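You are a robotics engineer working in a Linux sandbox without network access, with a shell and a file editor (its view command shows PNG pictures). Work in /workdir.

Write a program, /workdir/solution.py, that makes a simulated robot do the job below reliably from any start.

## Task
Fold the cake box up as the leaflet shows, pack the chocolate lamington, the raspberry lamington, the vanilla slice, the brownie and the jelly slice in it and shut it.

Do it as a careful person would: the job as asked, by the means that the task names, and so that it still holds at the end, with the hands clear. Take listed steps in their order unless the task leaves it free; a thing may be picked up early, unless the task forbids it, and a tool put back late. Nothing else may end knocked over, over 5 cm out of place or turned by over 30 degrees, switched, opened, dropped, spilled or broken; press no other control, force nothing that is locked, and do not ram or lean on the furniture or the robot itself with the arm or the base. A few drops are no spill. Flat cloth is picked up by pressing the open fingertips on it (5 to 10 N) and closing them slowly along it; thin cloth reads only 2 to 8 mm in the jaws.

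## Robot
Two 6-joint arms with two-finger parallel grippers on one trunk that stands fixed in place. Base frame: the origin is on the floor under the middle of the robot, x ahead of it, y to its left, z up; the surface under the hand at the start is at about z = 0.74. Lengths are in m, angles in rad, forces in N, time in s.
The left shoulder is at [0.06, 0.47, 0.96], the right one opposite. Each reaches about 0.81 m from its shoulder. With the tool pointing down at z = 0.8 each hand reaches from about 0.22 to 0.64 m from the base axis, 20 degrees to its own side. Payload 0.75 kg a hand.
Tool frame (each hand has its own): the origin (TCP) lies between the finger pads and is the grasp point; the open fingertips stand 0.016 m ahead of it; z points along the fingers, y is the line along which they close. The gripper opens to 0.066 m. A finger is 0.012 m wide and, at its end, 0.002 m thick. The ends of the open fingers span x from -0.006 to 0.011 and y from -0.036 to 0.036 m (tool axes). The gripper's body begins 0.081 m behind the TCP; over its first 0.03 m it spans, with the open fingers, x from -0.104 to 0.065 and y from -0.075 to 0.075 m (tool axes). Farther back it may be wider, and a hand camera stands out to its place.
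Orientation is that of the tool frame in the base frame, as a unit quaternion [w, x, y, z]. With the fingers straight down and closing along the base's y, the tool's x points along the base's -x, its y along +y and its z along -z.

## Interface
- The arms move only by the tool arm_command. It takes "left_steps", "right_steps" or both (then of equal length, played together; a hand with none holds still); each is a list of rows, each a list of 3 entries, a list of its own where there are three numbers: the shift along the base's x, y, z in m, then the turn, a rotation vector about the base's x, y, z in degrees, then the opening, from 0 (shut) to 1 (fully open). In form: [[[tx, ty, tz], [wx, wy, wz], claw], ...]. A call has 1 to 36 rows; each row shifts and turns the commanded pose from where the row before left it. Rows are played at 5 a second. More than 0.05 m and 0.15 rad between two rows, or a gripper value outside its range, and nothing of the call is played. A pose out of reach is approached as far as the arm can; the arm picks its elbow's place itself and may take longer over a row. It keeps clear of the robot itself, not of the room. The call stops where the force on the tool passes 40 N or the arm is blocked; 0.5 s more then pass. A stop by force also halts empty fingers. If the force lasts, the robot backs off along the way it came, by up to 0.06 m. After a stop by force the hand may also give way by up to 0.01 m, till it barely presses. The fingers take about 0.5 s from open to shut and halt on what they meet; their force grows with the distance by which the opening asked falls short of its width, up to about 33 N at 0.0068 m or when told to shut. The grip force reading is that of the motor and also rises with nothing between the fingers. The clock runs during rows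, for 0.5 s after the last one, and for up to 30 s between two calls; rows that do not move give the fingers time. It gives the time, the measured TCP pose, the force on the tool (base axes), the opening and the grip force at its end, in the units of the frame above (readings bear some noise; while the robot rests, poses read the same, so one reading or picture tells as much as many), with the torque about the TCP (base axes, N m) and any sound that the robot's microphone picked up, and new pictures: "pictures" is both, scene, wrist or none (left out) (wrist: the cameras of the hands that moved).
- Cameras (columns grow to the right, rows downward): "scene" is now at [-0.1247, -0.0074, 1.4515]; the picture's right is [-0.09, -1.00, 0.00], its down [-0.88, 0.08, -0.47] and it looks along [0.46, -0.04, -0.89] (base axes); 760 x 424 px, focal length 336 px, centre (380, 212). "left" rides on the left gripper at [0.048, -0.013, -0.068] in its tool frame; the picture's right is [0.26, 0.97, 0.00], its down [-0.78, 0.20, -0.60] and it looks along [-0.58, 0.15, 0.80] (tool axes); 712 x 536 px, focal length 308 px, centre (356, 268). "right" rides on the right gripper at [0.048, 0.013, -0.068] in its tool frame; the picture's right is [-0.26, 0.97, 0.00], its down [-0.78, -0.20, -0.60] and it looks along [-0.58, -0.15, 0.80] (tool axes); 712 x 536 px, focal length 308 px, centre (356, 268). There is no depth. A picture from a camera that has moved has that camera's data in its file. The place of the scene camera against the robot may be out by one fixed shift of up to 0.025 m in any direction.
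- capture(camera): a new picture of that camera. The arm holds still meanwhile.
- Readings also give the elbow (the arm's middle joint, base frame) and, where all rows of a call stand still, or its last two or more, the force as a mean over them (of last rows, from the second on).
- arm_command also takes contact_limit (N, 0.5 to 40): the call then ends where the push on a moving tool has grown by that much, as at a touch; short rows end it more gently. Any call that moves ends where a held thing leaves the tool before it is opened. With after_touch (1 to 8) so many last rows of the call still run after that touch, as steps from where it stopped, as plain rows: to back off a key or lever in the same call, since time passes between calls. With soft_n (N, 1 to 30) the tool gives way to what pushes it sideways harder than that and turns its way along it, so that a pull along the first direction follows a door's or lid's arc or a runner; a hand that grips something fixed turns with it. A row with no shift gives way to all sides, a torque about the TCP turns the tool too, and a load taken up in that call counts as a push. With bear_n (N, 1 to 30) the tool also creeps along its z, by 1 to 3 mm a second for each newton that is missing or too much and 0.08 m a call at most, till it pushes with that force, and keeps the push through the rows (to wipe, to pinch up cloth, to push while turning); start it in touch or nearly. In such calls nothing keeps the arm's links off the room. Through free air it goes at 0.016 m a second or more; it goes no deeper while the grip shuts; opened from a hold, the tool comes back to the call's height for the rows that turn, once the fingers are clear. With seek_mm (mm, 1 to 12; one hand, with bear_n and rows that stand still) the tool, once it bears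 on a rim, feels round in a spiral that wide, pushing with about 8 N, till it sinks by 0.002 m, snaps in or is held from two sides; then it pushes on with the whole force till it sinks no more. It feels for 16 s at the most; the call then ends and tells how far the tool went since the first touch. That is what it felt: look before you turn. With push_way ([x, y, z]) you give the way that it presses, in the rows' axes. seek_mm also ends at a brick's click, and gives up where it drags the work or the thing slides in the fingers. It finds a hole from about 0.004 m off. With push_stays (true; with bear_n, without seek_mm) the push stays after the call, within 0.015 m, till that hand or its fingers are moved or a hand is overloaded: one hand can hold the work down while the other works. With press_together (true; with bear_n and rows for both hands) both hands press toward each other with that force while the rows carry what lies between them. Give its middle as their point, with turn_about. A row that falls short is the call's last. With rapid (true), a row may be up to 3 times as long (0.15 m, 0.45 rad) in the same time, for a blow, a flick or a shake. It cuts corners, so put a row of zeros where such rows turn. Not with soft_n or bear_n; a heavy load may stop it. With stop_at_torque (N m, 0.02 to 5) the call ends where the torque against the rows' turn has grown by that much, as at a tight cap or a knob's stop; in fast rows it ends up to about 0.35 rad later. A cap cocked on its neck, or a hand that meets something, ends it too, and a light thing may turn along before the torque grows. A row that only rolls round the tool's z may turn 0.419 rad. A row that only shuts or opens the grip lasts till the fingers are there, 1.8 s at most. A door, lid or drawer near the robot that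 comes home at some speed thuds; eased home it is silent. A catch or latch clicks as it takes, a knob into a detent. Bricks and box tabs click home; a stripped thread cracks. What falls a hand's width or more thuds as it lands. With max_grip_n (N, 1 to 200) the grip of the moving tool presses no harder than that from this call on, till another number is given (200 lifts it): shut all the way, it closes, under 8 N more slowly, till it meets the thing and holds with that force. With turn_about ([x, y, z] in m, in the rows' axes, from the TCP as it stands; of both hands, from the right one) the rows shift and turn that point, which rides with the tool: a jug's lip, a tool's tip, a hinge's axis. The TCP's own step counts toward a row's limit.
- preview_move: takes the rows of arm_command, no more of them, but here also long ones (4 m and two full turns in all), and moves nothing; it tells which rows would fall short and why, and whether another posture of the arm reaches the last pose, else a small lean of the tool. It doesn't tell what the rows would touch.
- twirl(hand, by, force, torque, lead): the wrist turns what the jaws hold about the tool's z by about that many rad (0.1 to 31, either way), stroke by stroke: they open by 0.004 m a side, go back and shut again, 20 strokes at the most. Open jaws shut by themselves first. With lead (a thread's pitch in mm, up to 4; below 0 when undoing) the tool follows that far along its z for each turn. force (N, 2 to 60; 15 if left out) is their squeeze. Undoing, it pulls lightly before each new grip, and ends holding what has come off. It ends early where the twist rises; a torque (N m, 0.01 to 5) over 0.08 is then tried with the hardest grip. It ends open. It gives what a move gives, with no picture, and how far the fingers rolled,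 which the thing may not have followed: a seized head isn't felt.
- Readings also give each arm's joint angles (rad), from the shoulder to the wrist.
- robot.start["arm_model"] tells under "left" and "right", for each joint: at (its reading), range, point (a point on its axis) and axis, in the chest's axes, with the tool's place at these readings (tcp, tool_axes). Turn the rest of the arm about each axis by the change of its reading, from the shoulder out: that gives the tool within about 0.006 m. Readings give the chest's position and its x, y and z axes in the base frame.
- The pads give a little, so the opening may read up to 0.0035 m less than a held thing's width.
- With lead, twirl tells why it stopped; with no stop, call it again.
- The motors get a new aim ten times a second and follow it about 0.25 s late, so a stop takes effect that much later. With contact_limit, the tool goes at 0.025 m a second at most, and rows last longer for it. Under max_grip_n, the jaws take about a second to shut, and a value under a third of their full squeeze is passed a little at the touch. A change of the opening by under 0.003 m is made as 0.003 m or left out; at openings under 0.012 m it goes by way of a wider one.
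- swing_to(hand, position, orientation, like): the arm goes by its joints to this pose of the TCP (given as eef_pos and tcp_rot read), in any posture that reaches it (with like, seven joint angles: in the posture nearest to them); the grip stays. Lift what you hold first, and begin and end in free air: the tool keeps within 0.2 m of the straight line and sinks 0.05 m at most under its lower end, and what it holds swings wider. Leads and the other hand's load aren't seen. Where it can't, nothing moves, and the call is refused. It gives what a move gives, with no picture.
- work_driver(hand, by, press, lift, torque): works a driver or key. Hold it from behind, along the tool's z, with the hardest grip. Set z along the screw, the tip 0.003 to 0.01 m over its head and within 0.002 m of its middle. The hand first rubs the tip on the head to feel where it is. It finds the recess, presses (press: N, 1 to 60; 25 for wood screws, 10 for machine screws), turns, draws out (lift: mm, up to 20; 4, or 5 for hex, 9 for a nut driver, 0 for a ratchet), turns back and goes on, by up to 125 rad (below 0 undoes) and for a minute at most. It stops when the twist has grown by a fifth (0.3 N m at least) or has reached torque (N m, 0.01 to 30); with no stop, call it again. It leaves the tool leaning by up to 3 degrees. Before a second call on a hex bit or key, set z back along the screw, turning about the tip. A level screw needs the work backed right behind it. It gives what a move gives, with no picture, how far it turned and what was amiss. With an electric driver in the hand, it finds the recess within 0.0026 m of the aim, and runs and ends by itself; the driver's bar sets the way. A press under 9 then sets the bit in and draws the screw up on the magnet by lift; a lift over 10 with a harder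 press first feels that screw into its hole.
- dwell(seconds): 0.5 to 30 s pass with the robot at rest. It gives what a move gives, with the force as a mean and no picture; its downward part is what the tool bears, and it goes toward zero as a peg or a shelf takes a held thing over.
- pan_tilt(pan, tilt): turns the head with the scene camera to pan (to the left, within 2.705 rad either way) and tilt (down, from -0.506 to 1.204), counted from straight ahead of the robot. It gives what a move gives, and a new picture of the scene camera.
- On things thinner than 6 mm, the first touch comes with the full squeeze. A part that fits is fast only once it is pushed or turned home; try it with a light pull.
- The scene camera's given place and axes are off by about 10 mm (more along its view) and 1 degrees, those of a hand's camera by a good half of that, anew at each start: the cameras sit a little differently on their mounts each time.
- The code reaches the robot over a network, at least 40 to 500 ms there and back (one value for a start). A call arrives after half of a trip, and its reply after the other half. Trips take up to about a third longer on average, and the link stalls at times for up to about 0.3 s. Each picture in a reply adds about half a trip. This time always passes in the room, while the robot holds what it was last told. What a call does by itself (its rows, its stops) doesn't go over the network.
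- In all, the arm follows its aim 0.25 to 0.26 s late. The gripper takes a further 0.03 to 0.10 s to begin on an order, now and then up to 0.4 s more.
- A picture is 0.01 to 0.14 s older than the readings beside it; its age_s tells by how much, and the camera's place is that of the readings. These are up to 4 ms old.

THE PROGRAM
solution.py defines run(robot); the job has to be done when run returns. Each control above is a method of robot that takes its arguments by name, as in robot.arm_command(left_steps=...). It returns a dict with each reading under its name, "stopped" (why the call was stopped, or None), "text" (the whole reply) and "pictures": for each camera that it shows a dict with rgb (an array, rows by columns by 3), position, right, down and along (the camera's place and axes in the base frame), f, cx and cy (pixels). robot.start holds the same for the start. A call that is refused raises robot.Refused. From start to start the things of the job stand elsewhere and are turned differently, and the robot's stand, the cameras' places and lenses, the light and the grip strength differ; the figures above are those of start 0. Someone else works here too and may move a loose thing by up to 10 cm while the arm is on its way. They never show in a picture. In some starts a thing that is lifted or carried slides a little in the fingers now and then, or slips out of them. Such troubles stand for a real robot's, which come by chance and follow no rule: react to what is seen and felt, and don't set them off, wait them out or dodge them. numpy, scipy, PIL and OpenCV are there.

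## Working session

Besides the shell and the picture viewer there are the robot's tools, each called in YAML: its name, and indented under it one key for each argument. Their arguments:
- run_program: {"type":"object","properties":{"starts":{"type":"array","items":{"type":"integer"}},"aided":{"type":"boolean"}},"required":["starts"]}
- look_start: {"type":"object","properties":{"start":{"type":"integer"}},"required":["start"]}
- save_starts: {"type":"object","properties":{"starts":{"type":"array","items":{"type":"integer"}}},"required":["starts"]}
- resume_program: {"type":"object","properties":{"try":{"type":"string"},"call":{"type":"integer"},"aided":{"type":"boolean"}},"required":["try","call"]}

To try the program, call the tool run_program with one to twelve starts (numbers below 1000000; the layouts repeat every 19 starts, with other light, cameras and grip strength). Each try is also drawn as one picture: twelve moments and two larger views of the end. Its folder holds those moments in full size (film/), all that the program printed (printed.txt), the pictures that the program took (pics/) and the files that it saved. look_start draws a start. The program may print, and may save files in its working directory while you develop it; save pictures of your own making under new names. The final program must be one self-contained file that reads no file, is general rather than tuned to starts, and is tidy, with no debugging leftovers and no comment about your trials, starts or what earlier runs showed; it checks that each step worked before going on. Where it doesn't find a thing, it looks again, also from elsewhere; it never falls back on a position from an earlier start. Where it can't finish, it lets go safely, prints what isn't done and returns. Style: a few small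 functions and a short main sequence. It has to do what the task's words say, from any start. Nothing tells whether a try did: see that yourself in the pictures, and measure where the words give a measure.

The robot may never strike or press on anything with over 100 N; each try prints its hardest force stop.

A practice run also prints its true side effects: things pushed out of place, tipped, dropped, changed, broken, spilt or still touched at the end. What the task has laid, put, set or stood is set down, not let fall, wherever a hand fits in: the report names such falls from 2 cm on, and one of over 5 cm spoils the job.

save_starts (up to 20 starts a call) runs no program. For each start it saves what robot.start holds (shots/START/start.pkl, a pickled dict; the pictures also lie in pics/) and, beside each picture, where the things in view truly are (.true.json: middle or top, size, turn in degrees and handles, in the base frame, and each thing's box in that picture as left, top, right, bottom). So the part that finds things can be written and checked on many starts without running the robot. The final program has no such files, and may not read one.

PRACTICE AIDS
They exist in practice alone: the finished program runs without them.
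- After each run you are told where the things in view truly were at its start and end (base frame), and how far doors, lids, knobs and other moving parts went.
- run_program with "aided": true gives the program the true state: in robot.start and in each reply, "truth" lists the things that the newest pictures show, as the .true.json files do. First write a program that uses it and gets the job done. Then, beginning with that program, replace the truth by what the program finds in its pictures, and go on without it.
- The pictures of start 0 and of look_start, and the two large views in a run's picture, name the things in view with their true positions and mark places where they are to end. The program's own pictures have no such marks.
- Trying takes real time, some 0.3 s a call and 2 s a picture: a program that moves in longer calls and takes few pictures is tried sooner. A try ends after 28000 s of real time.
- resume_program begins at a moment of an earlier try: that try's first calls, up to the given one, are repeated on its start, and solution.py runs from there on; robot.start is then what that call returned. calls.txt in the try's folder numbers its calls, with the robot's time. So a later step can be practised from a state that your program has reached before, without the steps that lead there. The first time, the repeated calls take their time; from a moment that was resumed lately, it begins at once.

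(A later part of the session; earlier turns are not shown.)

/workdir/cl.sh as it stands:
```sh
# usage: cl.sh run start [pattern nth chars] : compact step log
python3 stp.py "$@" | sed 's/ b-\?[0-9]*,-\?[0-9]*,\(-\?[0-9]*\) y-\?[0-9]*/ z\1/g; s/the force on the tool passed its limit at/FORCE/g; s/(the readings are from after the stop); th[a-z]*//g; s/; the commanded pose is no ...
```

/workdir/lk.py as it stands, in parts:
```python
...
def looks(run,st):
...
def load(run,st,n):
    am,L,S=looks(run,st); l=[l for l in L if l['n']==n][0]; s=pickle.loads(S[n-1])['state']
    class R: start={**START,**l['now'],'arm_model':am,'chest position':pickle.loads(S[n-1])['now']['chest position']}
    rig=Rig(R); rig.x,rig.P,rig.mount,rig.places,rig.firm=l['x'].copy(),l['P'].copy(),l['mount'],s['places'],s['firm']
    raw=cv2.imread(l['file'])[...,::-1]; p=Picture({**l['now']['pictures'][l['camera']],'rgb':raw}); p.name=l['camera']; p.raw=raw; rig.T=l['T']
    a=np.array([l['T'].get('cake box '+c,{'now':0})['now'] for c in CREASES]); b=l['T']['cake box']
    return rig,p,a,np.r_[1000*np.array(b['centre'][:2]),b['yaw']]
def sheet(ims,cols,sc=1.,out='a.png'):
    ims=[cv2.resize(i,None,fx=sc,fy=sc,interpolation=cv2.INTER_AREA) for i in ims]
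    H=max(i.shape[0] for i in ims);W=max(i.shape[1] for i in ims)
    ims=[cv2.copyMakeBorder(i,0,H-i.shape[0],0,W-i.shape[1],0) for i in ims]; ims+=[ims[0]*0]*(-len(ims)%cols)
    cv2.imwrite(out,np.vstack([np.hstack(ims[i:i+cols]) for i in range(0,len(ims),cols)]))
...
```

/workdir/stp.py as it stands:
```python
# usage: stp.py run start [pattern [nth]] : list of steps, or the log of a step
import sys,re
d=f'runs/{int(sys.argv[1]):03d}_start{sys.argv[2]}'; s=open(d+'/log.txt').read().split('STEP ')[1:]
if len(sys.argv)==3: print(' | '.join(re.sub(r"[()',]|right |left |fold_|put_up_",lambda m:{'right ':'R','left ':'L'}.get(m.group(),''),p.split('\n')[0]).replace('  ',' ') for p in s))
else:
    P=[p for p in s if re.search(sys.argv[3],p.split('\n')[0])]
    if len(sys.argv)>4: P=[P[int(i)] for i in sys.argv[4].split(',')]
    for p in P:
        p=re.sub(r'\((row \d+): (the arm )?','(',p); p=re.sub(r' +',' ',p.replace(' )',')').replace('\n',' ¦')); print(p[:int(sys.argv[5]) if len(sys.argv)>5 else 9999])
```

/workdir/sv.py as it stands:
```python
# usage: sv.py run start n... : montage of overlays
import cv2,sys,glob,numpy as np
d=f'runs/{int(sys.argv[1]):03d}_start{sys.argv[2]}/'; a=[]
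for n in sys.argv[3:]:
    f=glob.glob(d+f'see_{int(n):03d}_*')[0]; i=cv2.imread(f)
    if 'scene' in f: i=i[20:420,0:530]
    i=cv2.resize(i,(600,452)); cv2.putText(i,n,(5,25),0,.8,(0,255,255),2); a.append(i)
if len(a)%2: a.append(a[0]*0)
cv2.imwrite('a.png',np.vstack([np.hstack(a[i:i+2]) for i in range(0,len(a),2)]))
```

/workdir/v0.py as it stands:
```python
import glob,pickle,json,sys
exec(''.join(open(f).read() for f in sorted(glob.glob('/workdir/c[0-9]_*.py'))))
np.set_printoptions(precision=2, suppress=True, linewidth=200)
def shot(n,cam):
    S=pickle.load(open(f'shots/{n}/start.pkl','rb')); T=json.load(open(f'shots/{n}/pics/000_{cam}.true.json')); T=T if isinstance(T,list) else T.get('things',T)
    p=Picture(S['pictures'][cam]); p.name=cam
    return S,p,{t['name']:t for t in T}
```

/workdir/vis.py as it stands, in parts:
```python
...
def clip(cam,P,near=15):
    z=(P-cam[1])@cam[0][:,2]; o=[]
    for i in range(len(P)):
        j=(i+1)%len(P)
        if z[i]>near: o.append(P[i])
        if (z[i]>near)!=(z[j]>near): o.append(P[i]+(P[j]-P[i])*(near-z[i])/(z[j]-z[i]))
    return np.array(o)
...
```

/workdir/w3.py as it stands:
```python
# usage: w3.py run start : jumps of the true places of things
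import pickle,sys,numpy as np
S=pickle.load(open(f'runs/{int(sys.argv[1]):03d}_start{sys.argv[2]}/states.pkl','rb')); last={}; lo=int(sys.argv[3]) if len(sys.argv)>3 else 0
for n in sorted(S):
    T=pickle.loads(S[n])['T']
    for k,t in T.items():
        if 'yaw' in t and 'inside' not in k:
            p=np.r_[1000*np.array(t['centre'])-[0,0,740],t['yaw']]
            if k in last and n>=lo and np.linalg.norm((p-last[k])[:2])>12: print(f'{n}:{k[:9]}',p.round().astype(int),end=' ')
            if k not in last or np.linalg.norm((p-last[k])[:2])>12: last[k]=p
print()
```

```bash
cd /workdir && for s in 11 17 4 16; do echo "== $s"; python3 stp.py 66 $s | tr '\n' ' ' | cut -c1-900; echo; python3 w3.py 66 $s 380 | cut -c1-900; done; for s in 5 6 11 13 17 1 2 4 8 16; do echo -n "$s: "; grep -o '<[0-9]* [sl][01]\.[0-9]*\( [lr][01]\.[0-9]*\)\?\|<[0-9]* r[01]\.[0-9]*' runs/066_start$s/log.txt | awk '{m=1; for(i=2;i<=NF;i++){v=substr($i,2)+0; if(v<m)m=v}; if(m<.88) printf "%s ",$0}'; echo; done
```

```text
== 11
locate 1 | side Rside 6 | side Lside 93 | put_in_ear Rfront ear 166 | put_in_ear Lfront ear 184 | tip_over front wall 87 25 200 | crease_top 233 | lock_front 253 | ear Rback ear 295 | ear Lback ear 312 | tip_over back wall 84 0 329 | flap Rlid wing 351 | flap lid flap 398 | flap Llid wing 419 | make_ready 460 | pack chocolate lamington 475 | pack raspberry lamington 508 | pack vanilla slice 537 | pack brownie 566 | pack brownie 576 | pack jelly slice 608 | shut 55 638 

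428:cake box [411 332   1  -7] 471:cake box [339  66   1  -9] 494:chocolate [299  30  84  -9] 523:raspberry [363  25  82 -10] 552:vanilla s [340  94  86  -8] 570:brownie [544 -94  22 -54] 594:brownie [387  86  80  -8] 624:jelly sli [293 101  89  -8] 661:cake box [330  58   1  -8] 661:raspberry [356  14  17  -9] 
== 17
locate 1 | side Rside 6 | side Rside 78 | side Lside 114 | side Lside 173 | put_in_ear Rfront ear 206 | put_in_ear Lfront ear 224 | tip_over front wall 87 25 242 | crease_top 277 | lock_front 297 | ear Rback ear 326 | ear Lback ear 344 | tip_over back wall 84 0 361 | flap Rlid wing 386 | flap lid flap 433 | flap Llid wing 453 | make_ready 495 | pack chocolate lamington 510 | pack raspberry lamington 545 | pack vanilla slice 575 | pack brownie 604 | pack brownie 637 | pack jelly slice 670 | shut 45 702 

380:cake box [386 482  98   2] 382:cake box [392 373  16   3] 396:cake box [380 335   3   8] 448:cake box [372 348  32   7] 463:cake box [413 333   1  -7] 506:cake box [335 127   2   8] 531:chocolate [ 303   80   87 -173] 561:raspberry [ 373   98   94 -172] 590:vanilla s [ 328  148   78 -172] 623:brownie [ 345  -71   88 -165] 656:brownie [ 382  162   91 -172] 688:jelly sli [ 277  145   79 -172] 746:raspberry [ 370   84   17 -172] 746:brownie [ 378  150   15 -171] 
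== 4
locate 1 | side Rside 6 | side Lside 87 | put_in_ear Rfront ear 159 | put_in_ear Lfront ear 178 | tip_over front wall 87 25 196 | crease_top 218 | lock_front 238 | ear Rback ear 274 | ear Lback ear 292 | tip_over back wall 84 0 310 | flap Rlid wing 334 | flap lid flap 367 | flap Llid wing 389 | make_ready 429 | pack chocolate lamington 445 | pack chocolate lamington 453 | pack chocolate lamington 483 | pack raspberry lamington 510 | pack vanilla slice 538 | pack vanilla slice 570 | pack brownie 599 | pack jelly slice 629 | pack jelly slice 662 | shut 55 694 

398:cake box [417 324   2  -8] 441:cake box [358 237   2  -1] 446:chocolate [498 -45  24 176] 469:chocolate [499   4  91 177] 500:chocolate [322 199  92   0] 528:raspberry [391 199  92  -1] 556:vanilla s [432   7  93 176] 589:vanilla s [360 267  94  -1] 618:brownie [407 266  94  -1] 648:jelly sli [436   8  86 177] 682:jelly sli [448   7  69 177] 683:jelly sli [312 267  94   0] 718:cake box [362 223   1   0] 718:chocolate [326 183  17   0] 718:raspberry [396 184  17   0] 718:vanilla s [356 252  16  -5] 718:brownie [409 254  15  -1] 718:jelly sli [313 252  16   0] 
== 16
locate 1 | side Rside 6 | side Lside 95 | put_in_ear Rfront ear 167 | put_in_ear Lfront ear 184 | tip_over front wall 87 25 202 | square Rside 223 | crease_top 235 | crease_top 259 | lock_front 277 | ear Rback ear 315 | ear Lback ear 332 | tip_over back wall 84 0 349 | flap Rlid wing 372 | flap lid flap 420 | flap Llid wing 442 | make_ready 486 | pack chocolate lamington 502 | pack raspberry lamington 534 | pack vanilla slice 565 | pack brownie 595 | pack jelly slice 625 | shut 55 656 | shut 55 712 

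383:cake box [393 327   2  -1] 452:cake box [423 325   1  -8] 498:cake box [351  63   1  -9] 520:chocolate [316  24  79 171] 551:raspberry [378  10  81 171] 581:vanilla s [355  83  75 171] 612:brownie [403  84  72 170] 643:jelly sli [307  95  76 170] 673:cake box [348  33   1 -10] 673:chocolate [315  -1  17 171] 673:raspberry [372 -13  17 170] 673:vanilla s [354  62  16 171] 673:brownie [400  59  15 168] 673:jelly sli [303  71  16 170] 680:cake box [323  18   1  -9] 680:chocolate [289 -16  17 171] 680:raspberry [346 -29  17 170] 680:vanilla s [329  47  16 170] 680:brownie [374  40  15 169] 680:jelly sli [278  55  16 170] 690:cake box [314   5   1  -9] 690:chocolate [280 -28  17 171] 690:raspberry [337 -40  17 171] 690:vanilla s [319  34  16 171] 690:brownie [365  27  15 170] 690:jelly sli [268  41  16 171] 706:cake box [316  -7   1  -8] 706:jelly sli [270  29  16 171] 711:chocolate [275 
5: <224 s0.08 l0.43 <424 s0.96 l0.20 <431 l0.45 <438 l0.43 <445 l0.47 
6: 
11: 
13: <499 s0.94 l0.81 <502 l0.79 <516 s0.94 l0.74 <519 l0.79 <539 s0.92 l0.80 <542 l0.77 <557 s0.69 <561 l0.82 
17: 
1: <8 s0.86 <31 s0.86 l0.97 <33 s0.86 <50 s0.87 l0.96 <52 s0.87 <69 s0.87 l0.97 <71 s0.87 <94 s0.87 l0.89 <96 s0.86 <112 l0.85 <332 l0.62 <339 l0.66 <346 l0.66 <353 l0.66 
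2: 
4: 
8: <348 s0.97 l0.30 <355 l0.52 <362 l0.50 <369 l0.46 
16: <255 s0.97 l0.31 <259 l0.87 <645 r0.81 <678 s0.80 <679 r0.80 <684 r0.84 <689 r0.71 <742 r0.87 
```

```bash
cd /workdir && sh cl.sh 66 16 'shut' 0,1 4200; echo; sh cl.sh 66 16 'crease_top' 0,1 900
```

```text
shut (55,) 656 ¦ <659 s0.96 b8,-5 y-1 BW=21~25 LW=100~106> <660 r0.97 b7,-5 y-1 BW=21~25 LW=100~106>stop 55 [663](-1,-103,38 w66 g0 F-2,-6,3 z-1 LS=89) [667](4,341,67 w65 g0 F6,4,-3 z-1) [668](8,267,162 w66 g0 F-2,6,5 z-1 LID=5) [669](4,117,173 w66 g0 F-5,2,0 z-1 LID=56) [670](6,87,128 w66 g0 F-2,3,6 z-1 RBE=89 BW=60 LID=60) [671](20,89,100 w66 g2 F-4,10,26 z-1 RBE=105 LBE=104 BW=65 RW=108 LW=108) [673](17,77,75 w66 g2 F-0,4,18 z-1 RBE=118 LBE=117 BW=68 RW=112 LW=112)l -16 -11 -6 [675](15,85,65 w66 g1 F4,3,14 z-1 RBE=121 LBE=120 RW=114) l -16 -9 -6 [676](14,84,65 w66 g1 F5,6,18 z-1) l -15 -8 -5 [677](14,82,65 w66 g1 F6,8,20 z-1 RBE=123 LBE=123 BW=71 RW=117) <678 s0.80 b7,-6 y-1 RBE=124~85 LBE=124~84 BW=71~89 FL=57~61 RW=118~99 LW=113~106> <679 r0.80 b6,-6 y-2 RBE=124~85 LBE=124~84 BW=72~89 FL=57~61 RW=119~99 LW=113~106>lag 4.9 l 13 3 10 [680](-12,67,47 w66 g1 F-1,5,8 z-1 RBE=120 LBE=120 BW=85 LID=84 RW=167) l 12 2 9 [681](-12,67,48 w66 g0 F-5,4,6 z-1 LID=82 RW=165) l 11 2 5 [682](-11,67,52 w66 g0 F-6,4,5 z-1 RBE=123 LBE=123 LID=77 RW=161) <683 s0.98 b-1,-14 y-3 RBE=123~85 LBE=123~84 BW=85~90 FL=57~51 RW=161~99 LW=113~106> <684 r0.84 b1,-12 y-2 RBE=123~85 LBE=123~84 BW=85~90 LID=77~73 RW=161~99 LW=161~106>lag -2.3 l -1 -2 4 [685](1,75,57 w66 g0 F6,-2,-2 z-1 RBE=126 LID=68 FL=61 RW=150 LW=150) l -1 -2 3 [686](0,75,57 w66 g0 F3,1,1 z-1) l 0 -2 3 [687](-0,75,57 w66 g0 F3,1,1 z-1) <688 s0.98 b4,-12 y-2 RBE=126~85 LBE=126~84 BW=85~89 FL=62~54 RW=149~99 LW=149~106> <689 r0.71 b3,-11 y-1 RBE=126~85 LBE=126~84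 BW=85~89 FL=62~56 RW=149~99 LW=149~106>lag 0.6 l 2 -3 2 r -4 -1 -4 [690](4,-109,137 w66 g0 F4,4,-3 z-1 RBE=124 RW=152 LW=151) l 2 -3 2 r 0 1 1 [691](0,-103,118 w66 g0 F-3,-4,3 z-1 FL=63) l 2 -1 2 r 0 1 0 [692](0,-97,110 w66 g0 F-2,-5,4 z-1 FL=77) l 4 5 -2 r 1 -1 -2 [693](-2,-87,105 w66 g0 F-3,-7,4 z-1 FL=101) l 4 5 -3 r 4 -3 -1 [694](-5,-81,98 w66 g0 F-2,-6,3 z-1 FL=114) l 4 5 -3 r 4 -3 0 [695](-4,-79,94 w66 g0 F-2,-7,3 z-1 FL=119) l 3 6 -4 r 3 -4 -2 [696](-3,-79,86 w66 g0 F-1,-6,4 z-1 RBE=121 LID=70 FL=121 RW=153) l 3 5 -3 r 0 -4 -2 [697](-1,-80,78 w66 g0 F-2,-3,4 z-1 RBE=119 LBE=119 LID=74 FL=124 RW=157) l 2 7 -3 r 0 -3 -2 [698](-1,-83,70 w66 g0 F0,0,2 z-1 RBE=117 LBE=117 LID=77 RW=161) l 2 7 -4 r 2 -1 0 [699](-3,-87,62 w66 g0 F1,-1,3 z-1 RBE=115 LBE=116 LID=80 FL=118 RW=164) l 2 7 -4 r 0 -1 -4 [700](-0,-88,63 w66 g0 F-0,-3,-3 z-1) l -4 -4 2 r -6 7 1 [701](7,-106,60 w66 g0 F2,4,-2 z-1 RBE=103 LBE=103 BW=80 LID=91 FL=84 RW=171) l -3 -6 2 [703](3,76,49 w64 g3 F-2,-1,11 z-1 RBE=100 LBE=100 LID=92 FL=82) judge 478:93,96 224:88,62 293:92,58 ¦ <705 s1.00 r0.94 b4,-5 y-1 RBE=100~85 LBE=100~84 BW=79~79 LID=92~93 FL=82~96 RW=172~99 LW=172~106>l -10 -7 -2 [706](9,78,51 w63 g0 F-2,7,10 z-1 RS=92 LS=92 RBE=106 BW=82 LID=91 FL=86 LW=172) l -10 -4 -4 [707](9,75,52 w59 g0 F-3,8,15 z-1 RBE=110 BW=84 FL=87) l -10 -2 -4 [708](9,73,52 w59 g0 F4,4,17 z-1 RBE=112 LID=89) [710](3,178,158 w66 g0 F5,-3,-2 z-1 RBE=88 BW=51 LID=57 FL=71 RW=103 LW=103)judge 83:79,99,79 67:74,101,77 -72:101,76,46 432:52,56,65 452:50,58,68 9:44,31,60 ¦ <712 s0.97 r0.93 b4,-7 y-1 RBE=88~84 LBE=100~83 BW=51~50 LID=57~58 FL=71~68 RW=103~105 LW=103~102> ¦
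shut (55,) 712 ¦ <715 s0.97 b5,-7 y-1 RBE=88~85 LBE=100~83> <716 r0.97 b4,-7 y-1 RBE=88~84 LBE=100~82>stop 55 [719](2,-99,42 w66 g0 F-2,-5,1 z-1 LBE=88) [723](-0,142,45 w34 g0 F-3,3,3 z-1) [724](0,97,52 w29 g0 F-3,5,3 z-1 BW=89 LID=65) [726](0,75,57 w66 g0 F-3,5,2 z-1 BW=86 LID=70)l 2 -4 8 [728](-2,76,52 w66 g0 F-2,3,3 z-1 LID=76) l 1 -4 6 [729](-2,76,53 w66 g0 F-2,2,-0 z-1) l 2 -4 6 [730](-2,76,53 w66 g0 F0,-1,-4 z-1) <731 s0.99 b4,-11 y-1 RBE=90~83 LBE=90~82 LID=75~72> <732 r0.89 b4,-9 y-1 RBE=90~82 LBE=90~81 LID=75~71>lag -3.5 l -1 0 -1 [733](1,73,63 w66 g0 F5,-4,-4 z-1 BW=84 LID=68) l 0 -1 1 [734](0,74,61 w66 g0 F-0,1,2 z-1) l 0 -1 1 [735](0,74,61 w66 g0 F0,-0,2 z-1) <736 s0.99 b3,-12 y-1 RBE=89~82 LBE=89~81 BW=84~89 LID=68~64> <737 r0.89 b4,-10 y-1 RBE=89~81 LBE=89~81 BW=84~89 LID=68~63>lag 1.1 l 1 -2 1 [738](-1,74,58 w66 g0 F-3,3,3 z-1 LID=72) l 1 -2 1 [739](-1,74,57 w66 g0 F-3,4,2 z-1) l 1 -1 1 [740](-1,73,58 w66 g0 F-4,4,2 z-1) <741 s0.99 b4,-10 y-1 RBE=90~81 LBE=90~81 BW=85~89 LID=72~68> <742 r0.87 b5,-9 y-1 RBE=90~81 LBE=90~80 BW=85~89 LID=72~67>lag 0.9 l 1 0 2 r 0 -2 1 [743](-0,-109,124 w66 g0 F-2,-5,2 z-1) l 1 0 1 r 0 -1 0 [744](0,-98,113 w66 g0 F-2,-4,3 z-1) l 0 1 1 r 0 -1 0 [745](-0,-91,106 w66 g0 F-3,-4,2 z-1) l 1 1 0 r 1 -2 -1 [746](-1,-86,104 w66 g0 F-3,-4,3 z-1 FL=78) l 2 3 -1 r 2 -2 0 [747](-2,-82,97 w66 g0 F-3,-5,4 z-1 LID=73 FL=92) l 2 3 -1 r 1 -2 -1 [748](-2,-80,94 w66 g0 F-3,-5,3 z-1 FL=98) l 2 3 -2 r 2 -3 -1 [749](-3,-80,85 w66 g0 F-2,-4,3 z-1 LID=75 FL=103) l 2 4 -2 r 1 -3 -1 [750](-1,-81,77 w66 g0 F-1,-2,2 z-1 BW=86 LID=77) l 1 4 -2 r 1 -1 -1 [751](-1,-85,69 w66 g0 F1,1,3 z-1 LID=79 FL=98) l 0 4 -3 r 0 0 -2 [752](-0,-88,64 w66 g0 F-3,-2,5 z-1 LID=81 FL=96) l 0 3 -3 r 0 -3 -3 [753](-0,-86,63 w66 g0 F-3,-3,7 z-1 FL=99) l -4 -5 0 r -4 7 5 [754](5,-107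,56 w66 g0 F3,2,-6 z-1 LID=84 FL=92) l -4 -6 1 [756](3,76,51 w63 g1 F-2,1,5 z-1) judge 321:84,93 297:79,73 221:85,40 ¦ <758 s0.99 r0.95 b3,-6 y-0 RBE=90~79 LBE=90~78 BW=87~88 LID=85~84 FL=92~93 RW=103~106 LW=103~103>l 0 0 1 [759](0,69,48 w63 g0 F-4,4,2 z-1 BW=88 LID=90 FL=90) l 0 1 0 [760](-0,69,47 w60 g0 F-4,4,1 z-1 LID=93 FL=87) l 0 1 0 [761](-0,69,47 w60 g0 F3,-2,4 z-1) [763](6,176,162 w66 g0 F4,-4,-2 z-1)judge 353:87,92,89 254:87,92,88 174:98,81,70 332:86,92,72 8:84,63,59 -119:40,30,60 ¦ <765 s0.99 r0.98 b3,-6 y-1 RBE=90~80 LBE=90~78 BW=88~87 LID=94~92 FL=86~89 RW=103~107 LW=103~103>r 2 2 4 [772](-2,-67,66 w66 g0 F-1,-2,3 z-1) r 2 2 3 [773](-2,-67,59 w66 g0 F-3,-4,4 z-1) r 1 0 1 [774](-1,-65,58 w66 g0 F-3,-3,3 z-1) r 1 0 2 [775](-1,-65,57 w66 g0 F-3,-2,1 z-1) [777](3,-151,116 w66 g0 F4,3,-3 z-1)judge 237:88,91,89 249:87,92,88 258:96,83,70 285:93,85,70 122:85,55,62 -48:47,34,59 ¦ <779 s0.98 r0.97 b3,-12 y-0 RBE=90~83 LBE=90~83 BW=88~93 LID=94~85 FL=86~70 RW=103~107 LW=103~102>

crease_top () 235 ¦arrange [408.5 338.5] -> [408.5 338.5] 0 [0] 10 ¦ <237 s0.97 b10,-5 y-1> <238 l0.99 b10,-5 y-1 LID=0~-4>top [246](0,-127,44 w2 g16 F-1,1,1 z0 RS=83 LS=84 RFE=82 LFE=82 BW=0) [247](-1,-129,43 w3 g16 F6,-6,-1 z0 WT=13 IW=5) [248](-1,-129,44 w3 g16 F4,-2,1 z0 FW=53 WT=33 IW=8) [249](-1,-131,42 w3 g16 F1,-1,8 z0 FW=50 WT=63) [251](-1,-128,50 w2 g13 F-5,3,1 z1 RS=81 LS=81 FW=56 WT=42 IW=1)judge 337:52,40,8 346:52,21,1 303:55,9,9 334:52,48,0 ¦ <255 s0.97 l0.31 b10,-6 y-1 RS=81~78 LS=81~83 RFE=80~82 LFE=81~81 FW=53~52 WT=41~21 LID=0~-4>ASTRAY ¦ <257 s0.97 b11,-6 y-0 WT=41~21 LID=0~-4> <259 l0.87 b11,-7 y-1 WT=41~21 LID=0~-4> ¦
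crease_top () 259 ¦arrange [405.5 335.2] -> [405.5 335.2] 2 [0] 10 ¦ <261 s0.94 b11,-6 y-0 WT=41~21 LID=0~-4> <262 l0.92 b11,-5 y-1 WT=41~20 LID=0~-4>top [268](1,-127,42 w0 g15 F-2,3,1 z0 FW=53) [269](-1,-130,38 w0 g14 F5,-6,-3 z0) [270](-1,-129,39 w0 g14 F6,-5,-2 z0 FW=55) [271](-3,-128,38 w0 g14 F-0,0,4 z-1 FW=58 WT=59 IW=5) [273](-1,-128,48 w0 g14 F-5,3,2 z0 FW=53 WT=41 IW=2)judge 307:55,38,3 278:55,20,2 187:58,6,6 306:55,45,-4 ¦ <277 s0.97 l0.96 b13,-1 y-0 RS=79~76 LS=80~83 RFE=80~82 LFE=81~83 FW=53~55 WT=41~38 BW=-0~4 LID=0~-4> ¦
```

```bash
cd /workdir && sh cl.sh 66 13 'put_up_side' 0,1,2,3 2600; echo; sh cl.sh 66 17 'put_up_side' 0,1,2,3 2600
```

```text
put_up_side ('right side',) 6 ¦arrange [422.4 326.4] -> [325. 360.] -14 [18, ('right front ear', 10)] 10 ¦ <8 s0.98 b8,-1 y-1> <9 l0.99 b8,-1 y-1> [15](1,-1,1 w66 g0 F5,-1,19 z-1) [16](-107,9,2 w66 g0 F6,-1,0 z-1) [17](-108,10,2 w66 g0 F-7,2,13 z-1) [18](-105,9,2 w66 g0 F-10,2,18 z-1) <20 s0.98 b6,1 y-1> <21 l0.97 b5,1 y-1>arranged [23. -7. 0. 0. -0. -4.6] ¦ <23 s0.98 b5,1 y-1> <24 l1.00 b4,1 y-1> [30](-2,-1,1 w66 g0 F6,1,18 z-1) [31](-29,-1,1 w66 g0 F8,0,6 z-1) [32](-30,-1,1 w66 g0 F3,-0,22 z-1) [33](-30,-1,1 w66 g0 F-3,1,22 z-1) <35 s0.98 b4,0 y-1> <36 l0.99 b4,-0 y-1>arranged [-0.6 1.4 -0. 0. -0. -5.9] ¦ <38 s0.98 b4,-1 y-1> <39 l0.96 b4,2 y-1> <43 l0.95 b5,1 y-1>pinch [51](62,-5,-1 w66 g0 F-1,4,24 z0) L3.7 T-0.72 n 1 [53](62,-6,-1 w66 g0 F2,8,24 z0) L2.4 T0.95 ¦ [54](59,-6,-1 w62 g6 F0,6,25 z0) [55](48,-5,33 w59 g4 F-0,7,20 z0 RFE=35)judge 286:11 290:9 266:15 ¦ <59 s0.98 l0.96 b5,2 y-0 RFE=13~9> <61 s0.98 b5,2 y-0 RFE=13~9> <62 l0.95 b4,2 y-0>edge [70](28,-131,7 w66 g0 F0,-0,-4 z0 RFE=13) [71](30,-133,8 w46 g23 F2,-1,-0 z0) [72] stopped in row 3 (left hand): the held thing left the tool ¦ [72](30,-134,17 w0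 g0 F1,0,0 z0 RFE=10) [74](32,-134,3 w0 g0 F-6,2,3 z0 RFE=0)judge 227:5,6 225:1,6 248:-0,6 43:39,6 ¦ <78 s0.99 l0.95 b5,3 y-0 RFE=7~6> ¦
put_up_side ('right side',) 78 ¦arrange [338.4 345.8] -> [325. 360.] -17 [18, ('right front ear', 10)] 10 ¦ <80 s0.99 b5,3 y-0> <81 l0.98 b6,3 y-0> [87](-2,-0,1 w66 g0 F4,-1,21 z-1 RFE=7) [88](-16,6,2 w66 g0 F6,-4,8 z-1) [89](-18,7,1 w66 g0 F5,-5,21 z-1) [90](-19,8,2 w66 g0 F5,-6,18 z-1) <92 s0.99 b6,3 y-1> <93 l0.98 b6,3 y-1>arranged [ 0.4 -2.8 0. 0. -0. -0.4] ¦ <95 s0.98 b6,3 y-1> <96 l0.94 b6,3 y-1>edge [103](27,-130,6 w66 g0 F1,-1,-1 z0) [104](29,-131,6 w46 g22 F1,1,-0 z0) [105] stopped in row 3 (left hand): the held thing left the tool ¦ [105](28,-130,12 w0 g0 F-0,0,-0 z0) [107](30,-130,2 w0 g0 F-9,4,11 z0 RFE=-0)judge 260:3,5 234:1,5 227:-1,5 16:38,6 ¦ <111 s0.98 l0.95 b6,3 y-0 RFE=7~5> ¦
put_up_side ('right side',) 111 ¦arrange [347.3 337.7] -> [325. 375.] -12 [18, ('right front ear', 10)] 10 ¦ <113 s0.98 b6,3 y-1> <114 l0.98 b6,2 y-1> [121](0,0,3 w65 g0 F9,1,22 z-1 RFE=7) [122](-32,25,3 w66 g0 F6,-4,8 z-1) [123](-32,26,3 w65 g0 F-2,-9,20 z-1) [124](-31,30,3 w65 g0 F-6,-8,21 z-1) <126 s0.98 b7,4 y-1> <127 l0.98 b6,4 y-1>arranged [-0.1 -6.1 0. 0. -0. -1.6] ¦ <129 s0.98 b7,3 y-1> <130 l0.97 b6,4 y-1> <135 l0.93 b6,4 y-1>pinch [141](61,-4,-1 w65 g0 F-0,6,25 z0) L4.1 T-0.74 n 1 [143](61,-3,-1 w66 g0 F1,7,26 z0) L2.6 T0.31 ¦ [144](59,-4,-1 w62 g5 F-0,7,26 z0) [145](49,-2,33 w59 g5 F-0,6,21 z0 RFE=42)judge 277:16 257:12 263:18 ¦ <149 s0.98 l0.96 b6,3 y-0 RFE=17~16> <151 s0.98 b6,3 y-0> <152 l0.94 b5,3 y-0>edge [159](25,-130,8 w66 g0 F1,-1,-3 z0 RFE=17) [160](25,-130,8 w46 g22 F4,-2,0 z0) [161](11,-131,30 w46 g22 F1,-2,2 z1 RS=52) [163](22,-130,26 w46 g23 F-4,3,2 z3 RS=26 RFE=14)judge 166: ¦ <167 s0.98 l0.96 b5,4 y-1 RS=26~26 RFE=14~15>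 <169 s0.99 b6,4 y-1> <170 l0.97 b6,4 y-1>fold d23 [177](42,1,2 w56 g0 F8,-1,-2 z0) [178](32,1,9 w22 g33 F-14,-0,22 z-1 RS=33) [179](-22,1,24 w3 g33 F2,-2,15 z0 RS=139 RFE=-6 RBE=-6) [181](0,1,31 w2 g34 F-3,1,1 z0 RS=89 RFE=-2 RBE=-1)judge 181:83 183:82 138:72 -27:21 ¦ <185 s0.97 l0.96 b6,4 y-0 RS=83~82 RFE=-2~15> ¦
put_up_side ('left side',) 185 ¦arrange [322.3 375.7] -> [430. 390.] -8 [-18, ('left front ear', 0)] 9 ¦ <187 s0.97 b6,4 y-0 RFE=-2~14> <188 l0.98 b5,4 y-0 RFE=-2~14>shove [194](190,53,31 w2 g33 F-11,-2,11 z-1) <197 s0.98 b5,3 y-0 RFE=-2~14> <198 l0.96 b4,3 y-0 RFE=-2~14>arranged [-0.3 -3.4 0. 0. -0. -0.7] ¦ <200 s0.98 b4,3 y-0 RFE=-2~13> <201 l0.97 b4,3 y-0 RFE=-2~13> <206 l0.97 b5,2 y-0 RFE=-2~13>pinch [213](60,3,-3 w65 g0 F-1,3,25 z0 RS=83) L4.9 T-0.70 n 3 [217](61,2,-2 w66 g0 F3,4,17 z0) L2.2 T0.70 ¦ [218](59,1,-2 w64 g9 F1,5,22 z0) [219](48,1,32 w58 g6 F5,2,18 z0 LFE=35)judge 353:12 362:7 331:13 ¦ <223 s0.98 l0.98 b4,2 y-0 RS=83~82 RFE=-2~12 LFE=13~7> <225 s0.98 b4,2 y-0 RFE=-2~11 LFE=13~7> <226 l0.97 b4,2 y-0 RFE=-2~11 LFE=13~7> <229 l0.96 b4,2 y-0 RFE=-2~11 LFE=13~8>pinch [233](59,2,-3 w65 g0 F-1,1,24 z0 LFE=13) L4.9 T-0.63 n 2 [236](59,2,-3 w65 g0 F-0,3,19 z0) L2.4 T-0.13 ¦ [237](58,2,-3 w62 g9 F1,2,18 z0) [238](47,2,31 w57 g5 F3,4,19 z0 LFE=49)judge 365:18 333:5 358:21 ¦ <242 s0.98 l0.98 b4,2 y-1 RS=83~80 RFE=-2~10 LFE=21~18> <244 s0.97 b4,2 y-1 RFE=-2~9 LFE=21~17> <245 l0.96 b4,2 y-1 RFE=-2~9>edge [252](26,129,9 w66 g0 F-3,1,-4 z0 LFE=21) [253](25,129,9 w46 g22 F-2,2,0 z0) [254](4,131,29 w46 g23 F5,-2,3 z1 LS=52) [256](15,133,26 w46 g22 F-5,2,-4 z3 LS=26 LFE=19)judge 264: ¦ <260 s0.99 l0.97 b4,2 y-1 RS=83~83 LS=26~26 RFE=-2~9 LFE=19~18> <262 s0.98 b4,2 y-1 RFE=-2~8> <263 l0.96 b4,1 y-1 RFE=-2~8>fold d23 [269](40,0,1 w55 g0 F-2,0,0 z0) [270](26,1,12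 w17 g33 F3,-0,21 z-1 LS=37) [271](-26,0,22 w3 g33 F9,-2,12 z0 LS=140 LFE=-8 LBE=-8) [273](0,-0,33 w2 g33 F-4,2,-1 z0 LS=89 LFE=-3 LBE=-1)judge 248:84 203:74 173:50 85:25 ¦ <277 s0.98 l0.94 b4,1 y-1 RS=82~82 LS=84~84 RFE=-2~7 LFE=-3~18 LBE=-1~3> ¦

put_up_side ('right side',) 6 ¦arrange [414.3 264.4] -> [340. 315.] -11 [10, ('right front ear', 10)] 10 ¦ <8 s0.99 b-1,7 y0> <9 l0.96 b-1,7 y0> [15](-2,-0,1 w66 g0 F5,-1,19 z-1) [16](-87,33,2 w66 g0 F5,-2,1 z-1) [17](-88,34,2 w66 g0 F-1,-0,13 z-1) [18](-88,34,2 w66 g0 F-8,1,13 z-1) <20 s0.99 b-2,6 y0> <21 l0.97 b-2,6 y0>arranged [ 19.6 -13.9 0. 0. -0. -3.1] ¦ <23 s0.99 b-2,6 y0> <24 l0.97 b-4,6 y0> [32](-1,-1,1 w66 g0 F4,-1,21 z-1) [33](-26,7,1 w66 g0 F7,-2,3 z-1) [34](-27,7,1 w66 g0 F0,-1,14 z-1) [35](-27,7,1 w66 g0 F-5,-1,17 z-1) <37 s0.99 b-4,6 y-0> <38 l0.96 b-4,5 y-0>arranged [-0.2 -0.5 0. 0. -0. -4.5] ¦ <40 s0.98 b-4,5 y-0> <41 l0.97 b-3,5 y-0> <46 l0.94 b-2,5 y-0>pinch [51](61,-5,-2 w65 g0 F-3,3,28 z0) L3.7 T-0.85 n 1 [53](61,-5,-2 w65 g0 F-2,3,25 z0) L2.3 T0.28 ¦ [54](58,-5,-2 w62 g7 F-3,1,25 z0) [55](48,-4,32 w58 g4 F-4,-1,24 z0 RFE=35)judge 305:12 306:9 285:15 ¦ <59 s0.99 l0.96 b-2,5 y0 RFE=13~9> <61 s0.99 b-2,4 y0> <62 l0.93 b-2,4 y0>edge [70](28,-130,7 w66 g0 F-6,3,1 z0 RFE=13) [71](28,-130,8 w46 g23 F-4,2,2 z0) [72] stopped in row 7 (left hand): the held thing left the tool ¦ [72](21,-129,22 w0 g10 F0,-0,-1 z0 RFE=10) [74](29,-129,10 w0 g10 F-6,4,1 z0)judge 251:5,9 225:1,9 236:-1,9 116:43,7 ¦ <78 s0.99 l0.93 b-0,6 y0 RS=-0~5 RFE=10~9> ¦
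put_up_side ('right side',) 78 ¦arrange [333.9 317.2] -> [333.9 317.2] -15 [18, ('right front ear', 10)] 10 ¦ <80 s0.99 b-1,5 y0> <81 l0.93 b-1,6 y0>edge [87](27,-131,7 w66 g0 F-5,2,2 z0) [88](27,-131,7 w46 g23 F-6,4,2 z0) [89](13,-132,29 w46 g23 F0,-1,3 z4 RS=52 LS=2 RFE=6) [91](25,-131,23 w46 g23 F-4,4,1 z5 RS=27 RFE=5)judge 193: ¦ <95 s0.99 l0.96 b-2,6 y-0 RS=26~25 RFE=10~9> <97 s0.99 b-2,6 y-0> <98 l0.96 b-4,5 y-0>fold d23 [106](41,-1,1 w55 g0 F2,0,-2 z0 RFE=10) [107](33,-4,8 w21 g32 F-11,2,21 z-1 RS=34) [108](-22,-1,22 w3 g33 F-2,2,21 z0 RS=139 RFE=-5 RBE=-6) [110](1,-2,30 w2 g33 F-5,2,1 z0 RS=89 RFE=-2 RBE=-1)judge 241:83 221:81 124:68 1:21 ¦ <114 s0.99 l0.96 b-5,4 y0 RS=83~83 RFE=-2~10> ¦
put_up_side ('left side',) 114 ¦arrange [340.9 323.2] -> [415. 330.] -16 [-18, ('left front ear', 0)] 10 ¦ <116 s0.98 b-6,4 y0 RFE=-2~10> <117 l0.91 b-7,5 y1 RFE=-2~10>shove [123](158,27,32 w2 g32 F-9,1,6 z-1) <126 s0.99 b-6,5 y-0 RFE=-2~9> <127 l0.95 b-9,5 y0 RFE=-2~9>arranged [ 1.9 -2. 0. 0. -0. -0. ] ¦ <129 s0.99 b-8,4 y0 RFE=-2~9> <130 l0.97 b-7,5 y0 RFE=-2~8> <134 l0.96 b-6,4 y0 RFE=-2~8>pinch [138](59,1,-4 w65 g0 F-4,-0,26 z0 RS=83) L4.7 T-0.64 n 3 [142](60,1,-3 w66 g1 F0,3,23 z0 LS=-0) L2.2 T0.89 ¦ [143](58,1,-3 w64 g9 F-1,1,25 z0) [144](46,0,33 w61 g5 F-5,-3,27 z0 LFE=37)judge 373:13 354:9 381:15 ¦ <148 s0.99 l0.98 b-7,5 y1 RS=83~81 RFE=-2~7 LFE=14~15> <150 s0.99 b-7,5 y1 RFE=-2~7> <151 l0.94 b-8,4 y1 RFE=-2~7>edge [159](28,130,8 w66 g0 F-0,0,-4 z0 LFE=14) [160](26,133,9 w0 g26 F1,0,-5 z0 LFE=11)edge [165](28,129,5 w66 g0 F2,-0,-0 z0) [166](28,129,5 w46 g23 F2,0,1 z0) [167](11,129,29 w46 g23 F5,-3,2 z3 LS=51) [169](24,130,22 w46 g22 F-6,3,-4 z4 LS=26 LFE=9)judge 277: ¦ <173 s0.98 l0.93 b-6,4 y1 RS=82~81 LS=26~12 RFE=-2~7 LFE=11~13> ¦
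put_up_side ('left side',) 173 ¦arrange [410.5 331.2] -> [410.5 331.2] -17 [-18, ('left front ear', 10)] 10 ¦ <175 s0.98 b-7,5 y1 LS=26~11 RFE=-2~6> <176 l0.88 b-7,4 y1 LS=26~11 RFE=-2~6>edge [181](27,129,8 w66 g0 F-1,1,2 z0 LFE=11) [182](29,129,7 w41 g21 F1,0,3 z-1 LFE=10) [183](12,130,29 w41 g20 F6,-2,2 z5 LS=78) [185] stopped in row 5 (left hand): the held thing left the tool ¦ [185](20,132,29 w16 g17 F-3,1,6 z3 LS=75 LFE=-1 FW=2 BW=-2)judge 260:37,13 193:8,12 179:1,14 268:44,11 ¦ <189 s0.99 l0.94 b-7,4 y-0 RS=82~82 LS=44~44 RFE=-2~6 LFE=12~11> <191 s0.99 b-7,5 y-0 RFE=-2~5> <192 l0.98 b-7,4 y-0 RFE=-2~5>fold d30 [198](29,-1,9 w46 g1 F2,0,2 z-1 LS=44 LFE=12 BW=-0) [199](8,1,19 w2 g33 F-8,-0,9 z-1 LS=72 FW=0) [200](-25,2,20 w2 g33 F10,-2,16 z3 LS=138 LFE=-4 LBE=-5) [202](-1,-0,26 w2 g33 F-5,2,-4 z2 LS=88 LFE=-1 LBE=-1)judge 260:82 227:73 190:51 205:48 ¦ <206 s0.98 l0.95 b-7,3 y0 RS=82~82 LS=82~82 RFE=-2~4 LFE=-1~12> ¦
```

```bash
cd /workdir && for s in 11 17 4; do sh cl.sh 66 $s 'shut' 0 900; echo; done; for s in 16 11 17 4; do sh cl.sh 66 $s 'back wall' 0 2500 | grep -o 'push.*'; done;  for r in 60_1 60_15 60_10; do sh cl.sh ${r%_*} ${r#*_} 'shut' 0 700; done; python3 sv.py 66 16 659 660 678 679
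```

```text
shut (55,) 638 ¦ <640 s0.97 b-3,0 y-0 LW=100~105> <641 r0.98 b-3,0 y-0 LW=100~105>stop 55 [644](-0,-102,37 w66 g0 F-1,-5,2 z-1) [648](4,342,70 w66 g0 F4,6,-0 z-1) [649](4,252,162 w66 g0 F1,1,-4 z-1 LID=3) [650](5,119,175 w66 g0 F-5,2,1 z-1 LID=7) [651](5,88,127 w66 g0 F1,1,3 z-1 RBE=90 BW=90 LID=21) [652](5,83,83 w66 g0 F1,1,4 z-1 LBE=90 LID=39) [654](5,77,65 w66 g0 F-3,3,4 z-1 LID=56)l -4 -8 3 [656](2,81,56 w66 g0 F-1,1,4 z-1 LID=63) l -3 -7 4 [657](1,80,56 w66 g0 F-0,2,3 z-1) l 1 -5 4 [658](-1,77,56 w66 g0 F-1,3,1 z-1) <659 s0.98 b-4,0 y-0 RBE=90~84 LBE=90~84 LW=100~105> <660 r0.95 b-4,0 y-0 RBE=90~84 LBE=90~84 FL=57~54 LW=100~105>lag 0.4 l 3 -3 3 r -1 -3 -1 [661](0,-107,136 w66 g0 F1,-0,-5 z-1 LID=65) l 2 -1 2 r -1 1 2 [662](1,-102,119 w66 g0 F-3,-5,2 z-1) l 2 1 1 r -2 0 1 [66

shut (45,) 702 ¦ <704 s0.99 b-6,1 y-0 LW=98~103> <705 r0.97 b-5,1 y0 LW=98~103>stop 45 [708](1,-103,37 w66 g0 F-4,-5,3 z-1) [712](2,339,70 w66 g0 F4,7,-2 z-1) [713](-0,254,156 w66 g0 F-1,0,-4 z-1 LID=3) [714](-1,118,170 w66 g0 F-4,4,1 z-1 LID=7) [715](3,85,123 w66 g0 F1,2,3 z-1 RBE=90 BW=90 LID=23) [716](-0,82,78 w66 g0 F1,-1,5 z-1 LBE=90 LID=43) [718](-1,76,59 w66 g0 F-3,3,5 z-1 LID=62)l 2 -6 6 [720](-1,79,53 w66 g0 F-2,3,3 z-1 LID=67) l 3 -6 6 [721](-2,79,53 w66 g0 F-1,2,2 z-1) l 3 -4 6 [722](-2,77,53 w66 g0 F-1,2,-1 z-1) <723 s0.99 b-4,-0 y-1 RBE=90~86 LBE=90~85 FL=57~50 LW=98~103> <724 r0.96 b-5,1 y-1 RBE=90~86 LBE=90~85 FL=57~53 LW=98~103>lag -3.0 l 3 -1 4 [725](-3,75,57 w66 g0 F1,-0,-4 z-1 LID=64) l 3 -1 4 [726](-3,75,58 w66 g0 F-1,2,-2 z-1) l 3 -1 3 [727](-3,75,58 w66 g0 F

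shut (55,) 694 ¦ <697 s0.98 b3,-3 y-0 LW=100~105> <698 r0.98 b3,-3 y-0 LW=100~105>stop 55 [701](-1,-102,37 w66 g0 F-4,-7,3 z-1) [705](0,345,56 w66 g0 F4,8,-2 z-1) [706](3,253,160 w66 g0 F4,2,-3 z-1 LS=89 LID=4) [707](2,118,175 w66 g0 F4,1,-1 z-1 LID=8) [708](3,89,126 w66 g0 F1,2,3 z-1 RBE=90 BW=90 LID=20) [709](2,83,80 w66 g0 F2,1,5 z-1 LBE=90 LID=40) [711](2,76,64 w66 g1 F1,1,5 z-1 LID=57)l 2 -8 3 [713](-2,80,57 w66 g0 F-1,1,4 z-1 LID=63) l 3 -7 3 [714](-3,79,56 w66 g0 F-5,3,3 z-1) l 3 -3 3 [715](-3,75,56 w66 g0 F-2,2,3 z-1) <716 s0.95 b3,-2 y-0 RBE=90~84 LBE=90~83 LW=100~105> <717 r0.96 b2,-3 y-0 RBE=90~84 LBE=90~83 LW=100~105>lag 0.5 l 2 -1 2 r -2 -2 1 [718](2,-108,133 w66 g0 F-6,-7,3 z-1 LID=65) l 1 -1 2 r -1 -1 0 [719](1,-100,119 w66 g0 F-4,-7,2 z-1) l 1 1 1 r -1 0 0 [720](1

push 20 [362](-93,87,45 w2 g31 F2,-3,23 z5 BW=3) [363](-96,115,46 w2 g31 F1,-6,15 z28 BW=17) [364](-96,134,40 w2 g31 F-5,3,24 z62 LS=91 LBE=87 BW=41) [365](-96,142,27 w2 g31 F-1,3,14 z87 RBE=88 BW=66) [366](-97,145,9 w2 g31 F-3,0,10 z96 RBE=90 LBE=90 BW=89) [368](-93,84,46 w2 g31 F-5,-0,8 z11 RBE=84 LBE=87 BW=27)judge 427:31 425:30 274:3 432:32 ¦ <372 s0.99 l0.97 b11,-3 y-2 RFE=80~90 RBE=84~85 LBE=87~85 BW=28~32 LID=-1~-6> ¦
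push 24 [341](-93,85,43 w2 g24 F4,1,25 z1 BW=0) [342](-96,116,45 w2 g24 F1,-6,21 z22 BW=13) [343](-96,134,37 w2 g24 F-7,1,24 z58 LBE=86 BW=37) [344](-93,143,25 w2 g24 F-3,5,15 z86 RBE=88 LBE=88 BW=64) [345](-94,146,11 w2 g24 F0,2,18 z96 RBE=90 BW=88) [347](-92,85,44 w2 g24 F-3,1,2 z15 RBE=84 LBE=84 BW=26)judge 498:25 492:25 539:25 502:26 ¦ <351 s0.99 l0.96 b-5,2 y1 RBE=83~83 LBE=84~84 BW=24~25> ¦
push 22 [374](-92,83,45 w2 g33 F5,1,30 z3 BW=0) [375](-94,114,48 w2 g33 F3,-6,19 z22 BW=14) [376] stopped in row 3 (left hand): FORCE 40 N  ¦ [377] stopped in row 4 (left hand): FORCE 43 N  ¦ [378] stopped in row 6 (left hand): FORCE 44 N  ¦ [378](-90,124,46 w2 g33 F1,1,6 z41 BW=25) [379](-94,143,26 w2 g33 F-2,4,16 z89 RBE=88 LBE=88 BW=68) [380](-96,148,10 w2 g33 F0,1,14 z96 RBE=90 BW=90) [382](-94,87,45 w2 g33 F-4,3,3 z14 RBE=85 LBE=86 BW=28)judge 320:29 318:29 141:6 322:30 ¦ <386 s0.98 l0.92 b-6,4 y-0 RBE=85~83 LBE=86~82 BW=28~30> ¦
push 29 [324](-94,83,43 w2 g32 F3,-1,26 z3 BW=0) [325](-96,121,45 w2 g31 F3,-7,17 z22 BW=14) [326](-96,134,37 w2 g31 F-9,2,32 z49 LBE=85 BW=31) [327](-94,143,26 w2 g31 F-4,5,21 z82 LS=91 RBE=87 LBE=88 BW=59) [328](-95,148,10 w2 g31 F-2,3,20 z96 RBE=89 BW=87) [330](-92,83,44 w2 g31 F-2,3,1 z19 RBE=84 LBE=86 BW=26)judge 404:23 397:22 388:22 411:23 ¦ <334 s0.98 l0.94 b0,-6 y-1 RBE=84~83 LBE=85~85 BW=23~23 LID=-2~-4> ¦
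shut (45,) 901 ¦ <903 r0.97 b4,-1 y-2 LW=101~107>stop 45 [906](2,-102,40 w66 g0 F-3,-4,3 z-1 LS=88 LID=-2) <908 l0.47 b4,-1 y-2 LW=101~107>ASTRAY ¦ <911 s0.89 b6,-1 y-1 LW=101~107> <913 l0.89 b7,-1 y-1 LW=101~107> ¦
shut (55,) 650 ¦ <653 r0.98 b-3,3 y1 LW=100~105>stop 55 [656](-0,-101,38 w66 g0 F-3,-5,3 z-1) <658 l0.58 b-3,4 y1 LW=100~105>ASTRAY ¦ <661 s0.98 b3,4 y0 LW=100~105> <663 l0.95 b4,4 y0 LW=100~104> ¦Traceback (most recent call last):
  File "/workdir/stp.py", line 7, in <module>
    if len(sys.argv)>4: P=[P[int(i)] for i in sys.argv[4].split(',')]
                           ~^^^^^^^^
IndexError: list index out of range
```

View /workdir/a.png

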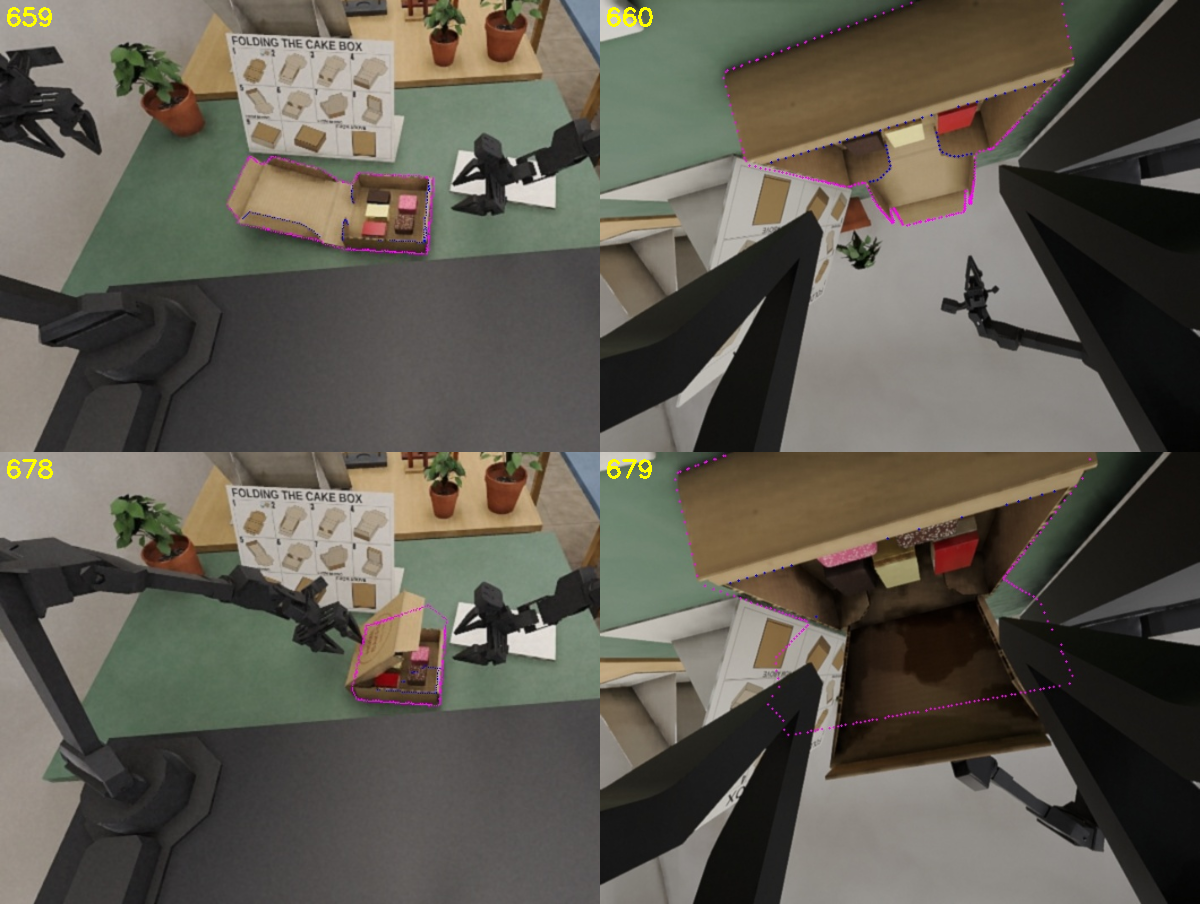

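```bash
cd /workdir && cat > w4.py <<'E'
from lk import *
ims=[]
for st,n in ((1,332),(1,112),(1,94-1)):
    am,L,S=looks(66,st); n=min([l['n'] for l in L],key=lambda k:abs(k-n))
    rig,p,a,b=load(66,st,n)
    c=np.zeros(p.raw.shape,np.uint8); c[...,2]=255*np.clip(p.card,0,1); c[...,1]=255*np.clip(-p.card,0,1)
    w=cv2.applyColorMap(np.clip((p.colour[...,1]+.1)*700,0,255).astype(np.uint8),cv2.COLORMAP_JET)
    ims+=[p.raw[...,::-1],c,w]
    if n==332:
        for u,v in ((450,250),(690,120),(660,180),(600,500),(420,60),(100,100),(620,40)): print(u,v,p.colour[v,u].round(2)*100,p.card[v,u])
sheet(ims,3,.6)
E
python3 w4.py
```

```text
450 250 [28.  2. 40.] 0.9623294
690 120 [ 17. -23.  26.] -0.5
660 180 [  25.  -13. -152.] 0.0
600 500 [ 19. -19. -64.] 0.0
420 60 [28.  1. 37.] -0.5
100 100 [ 3. -3. 10.] -0.7665233
620 40 [ 20. -19. -19.] 0.0
```

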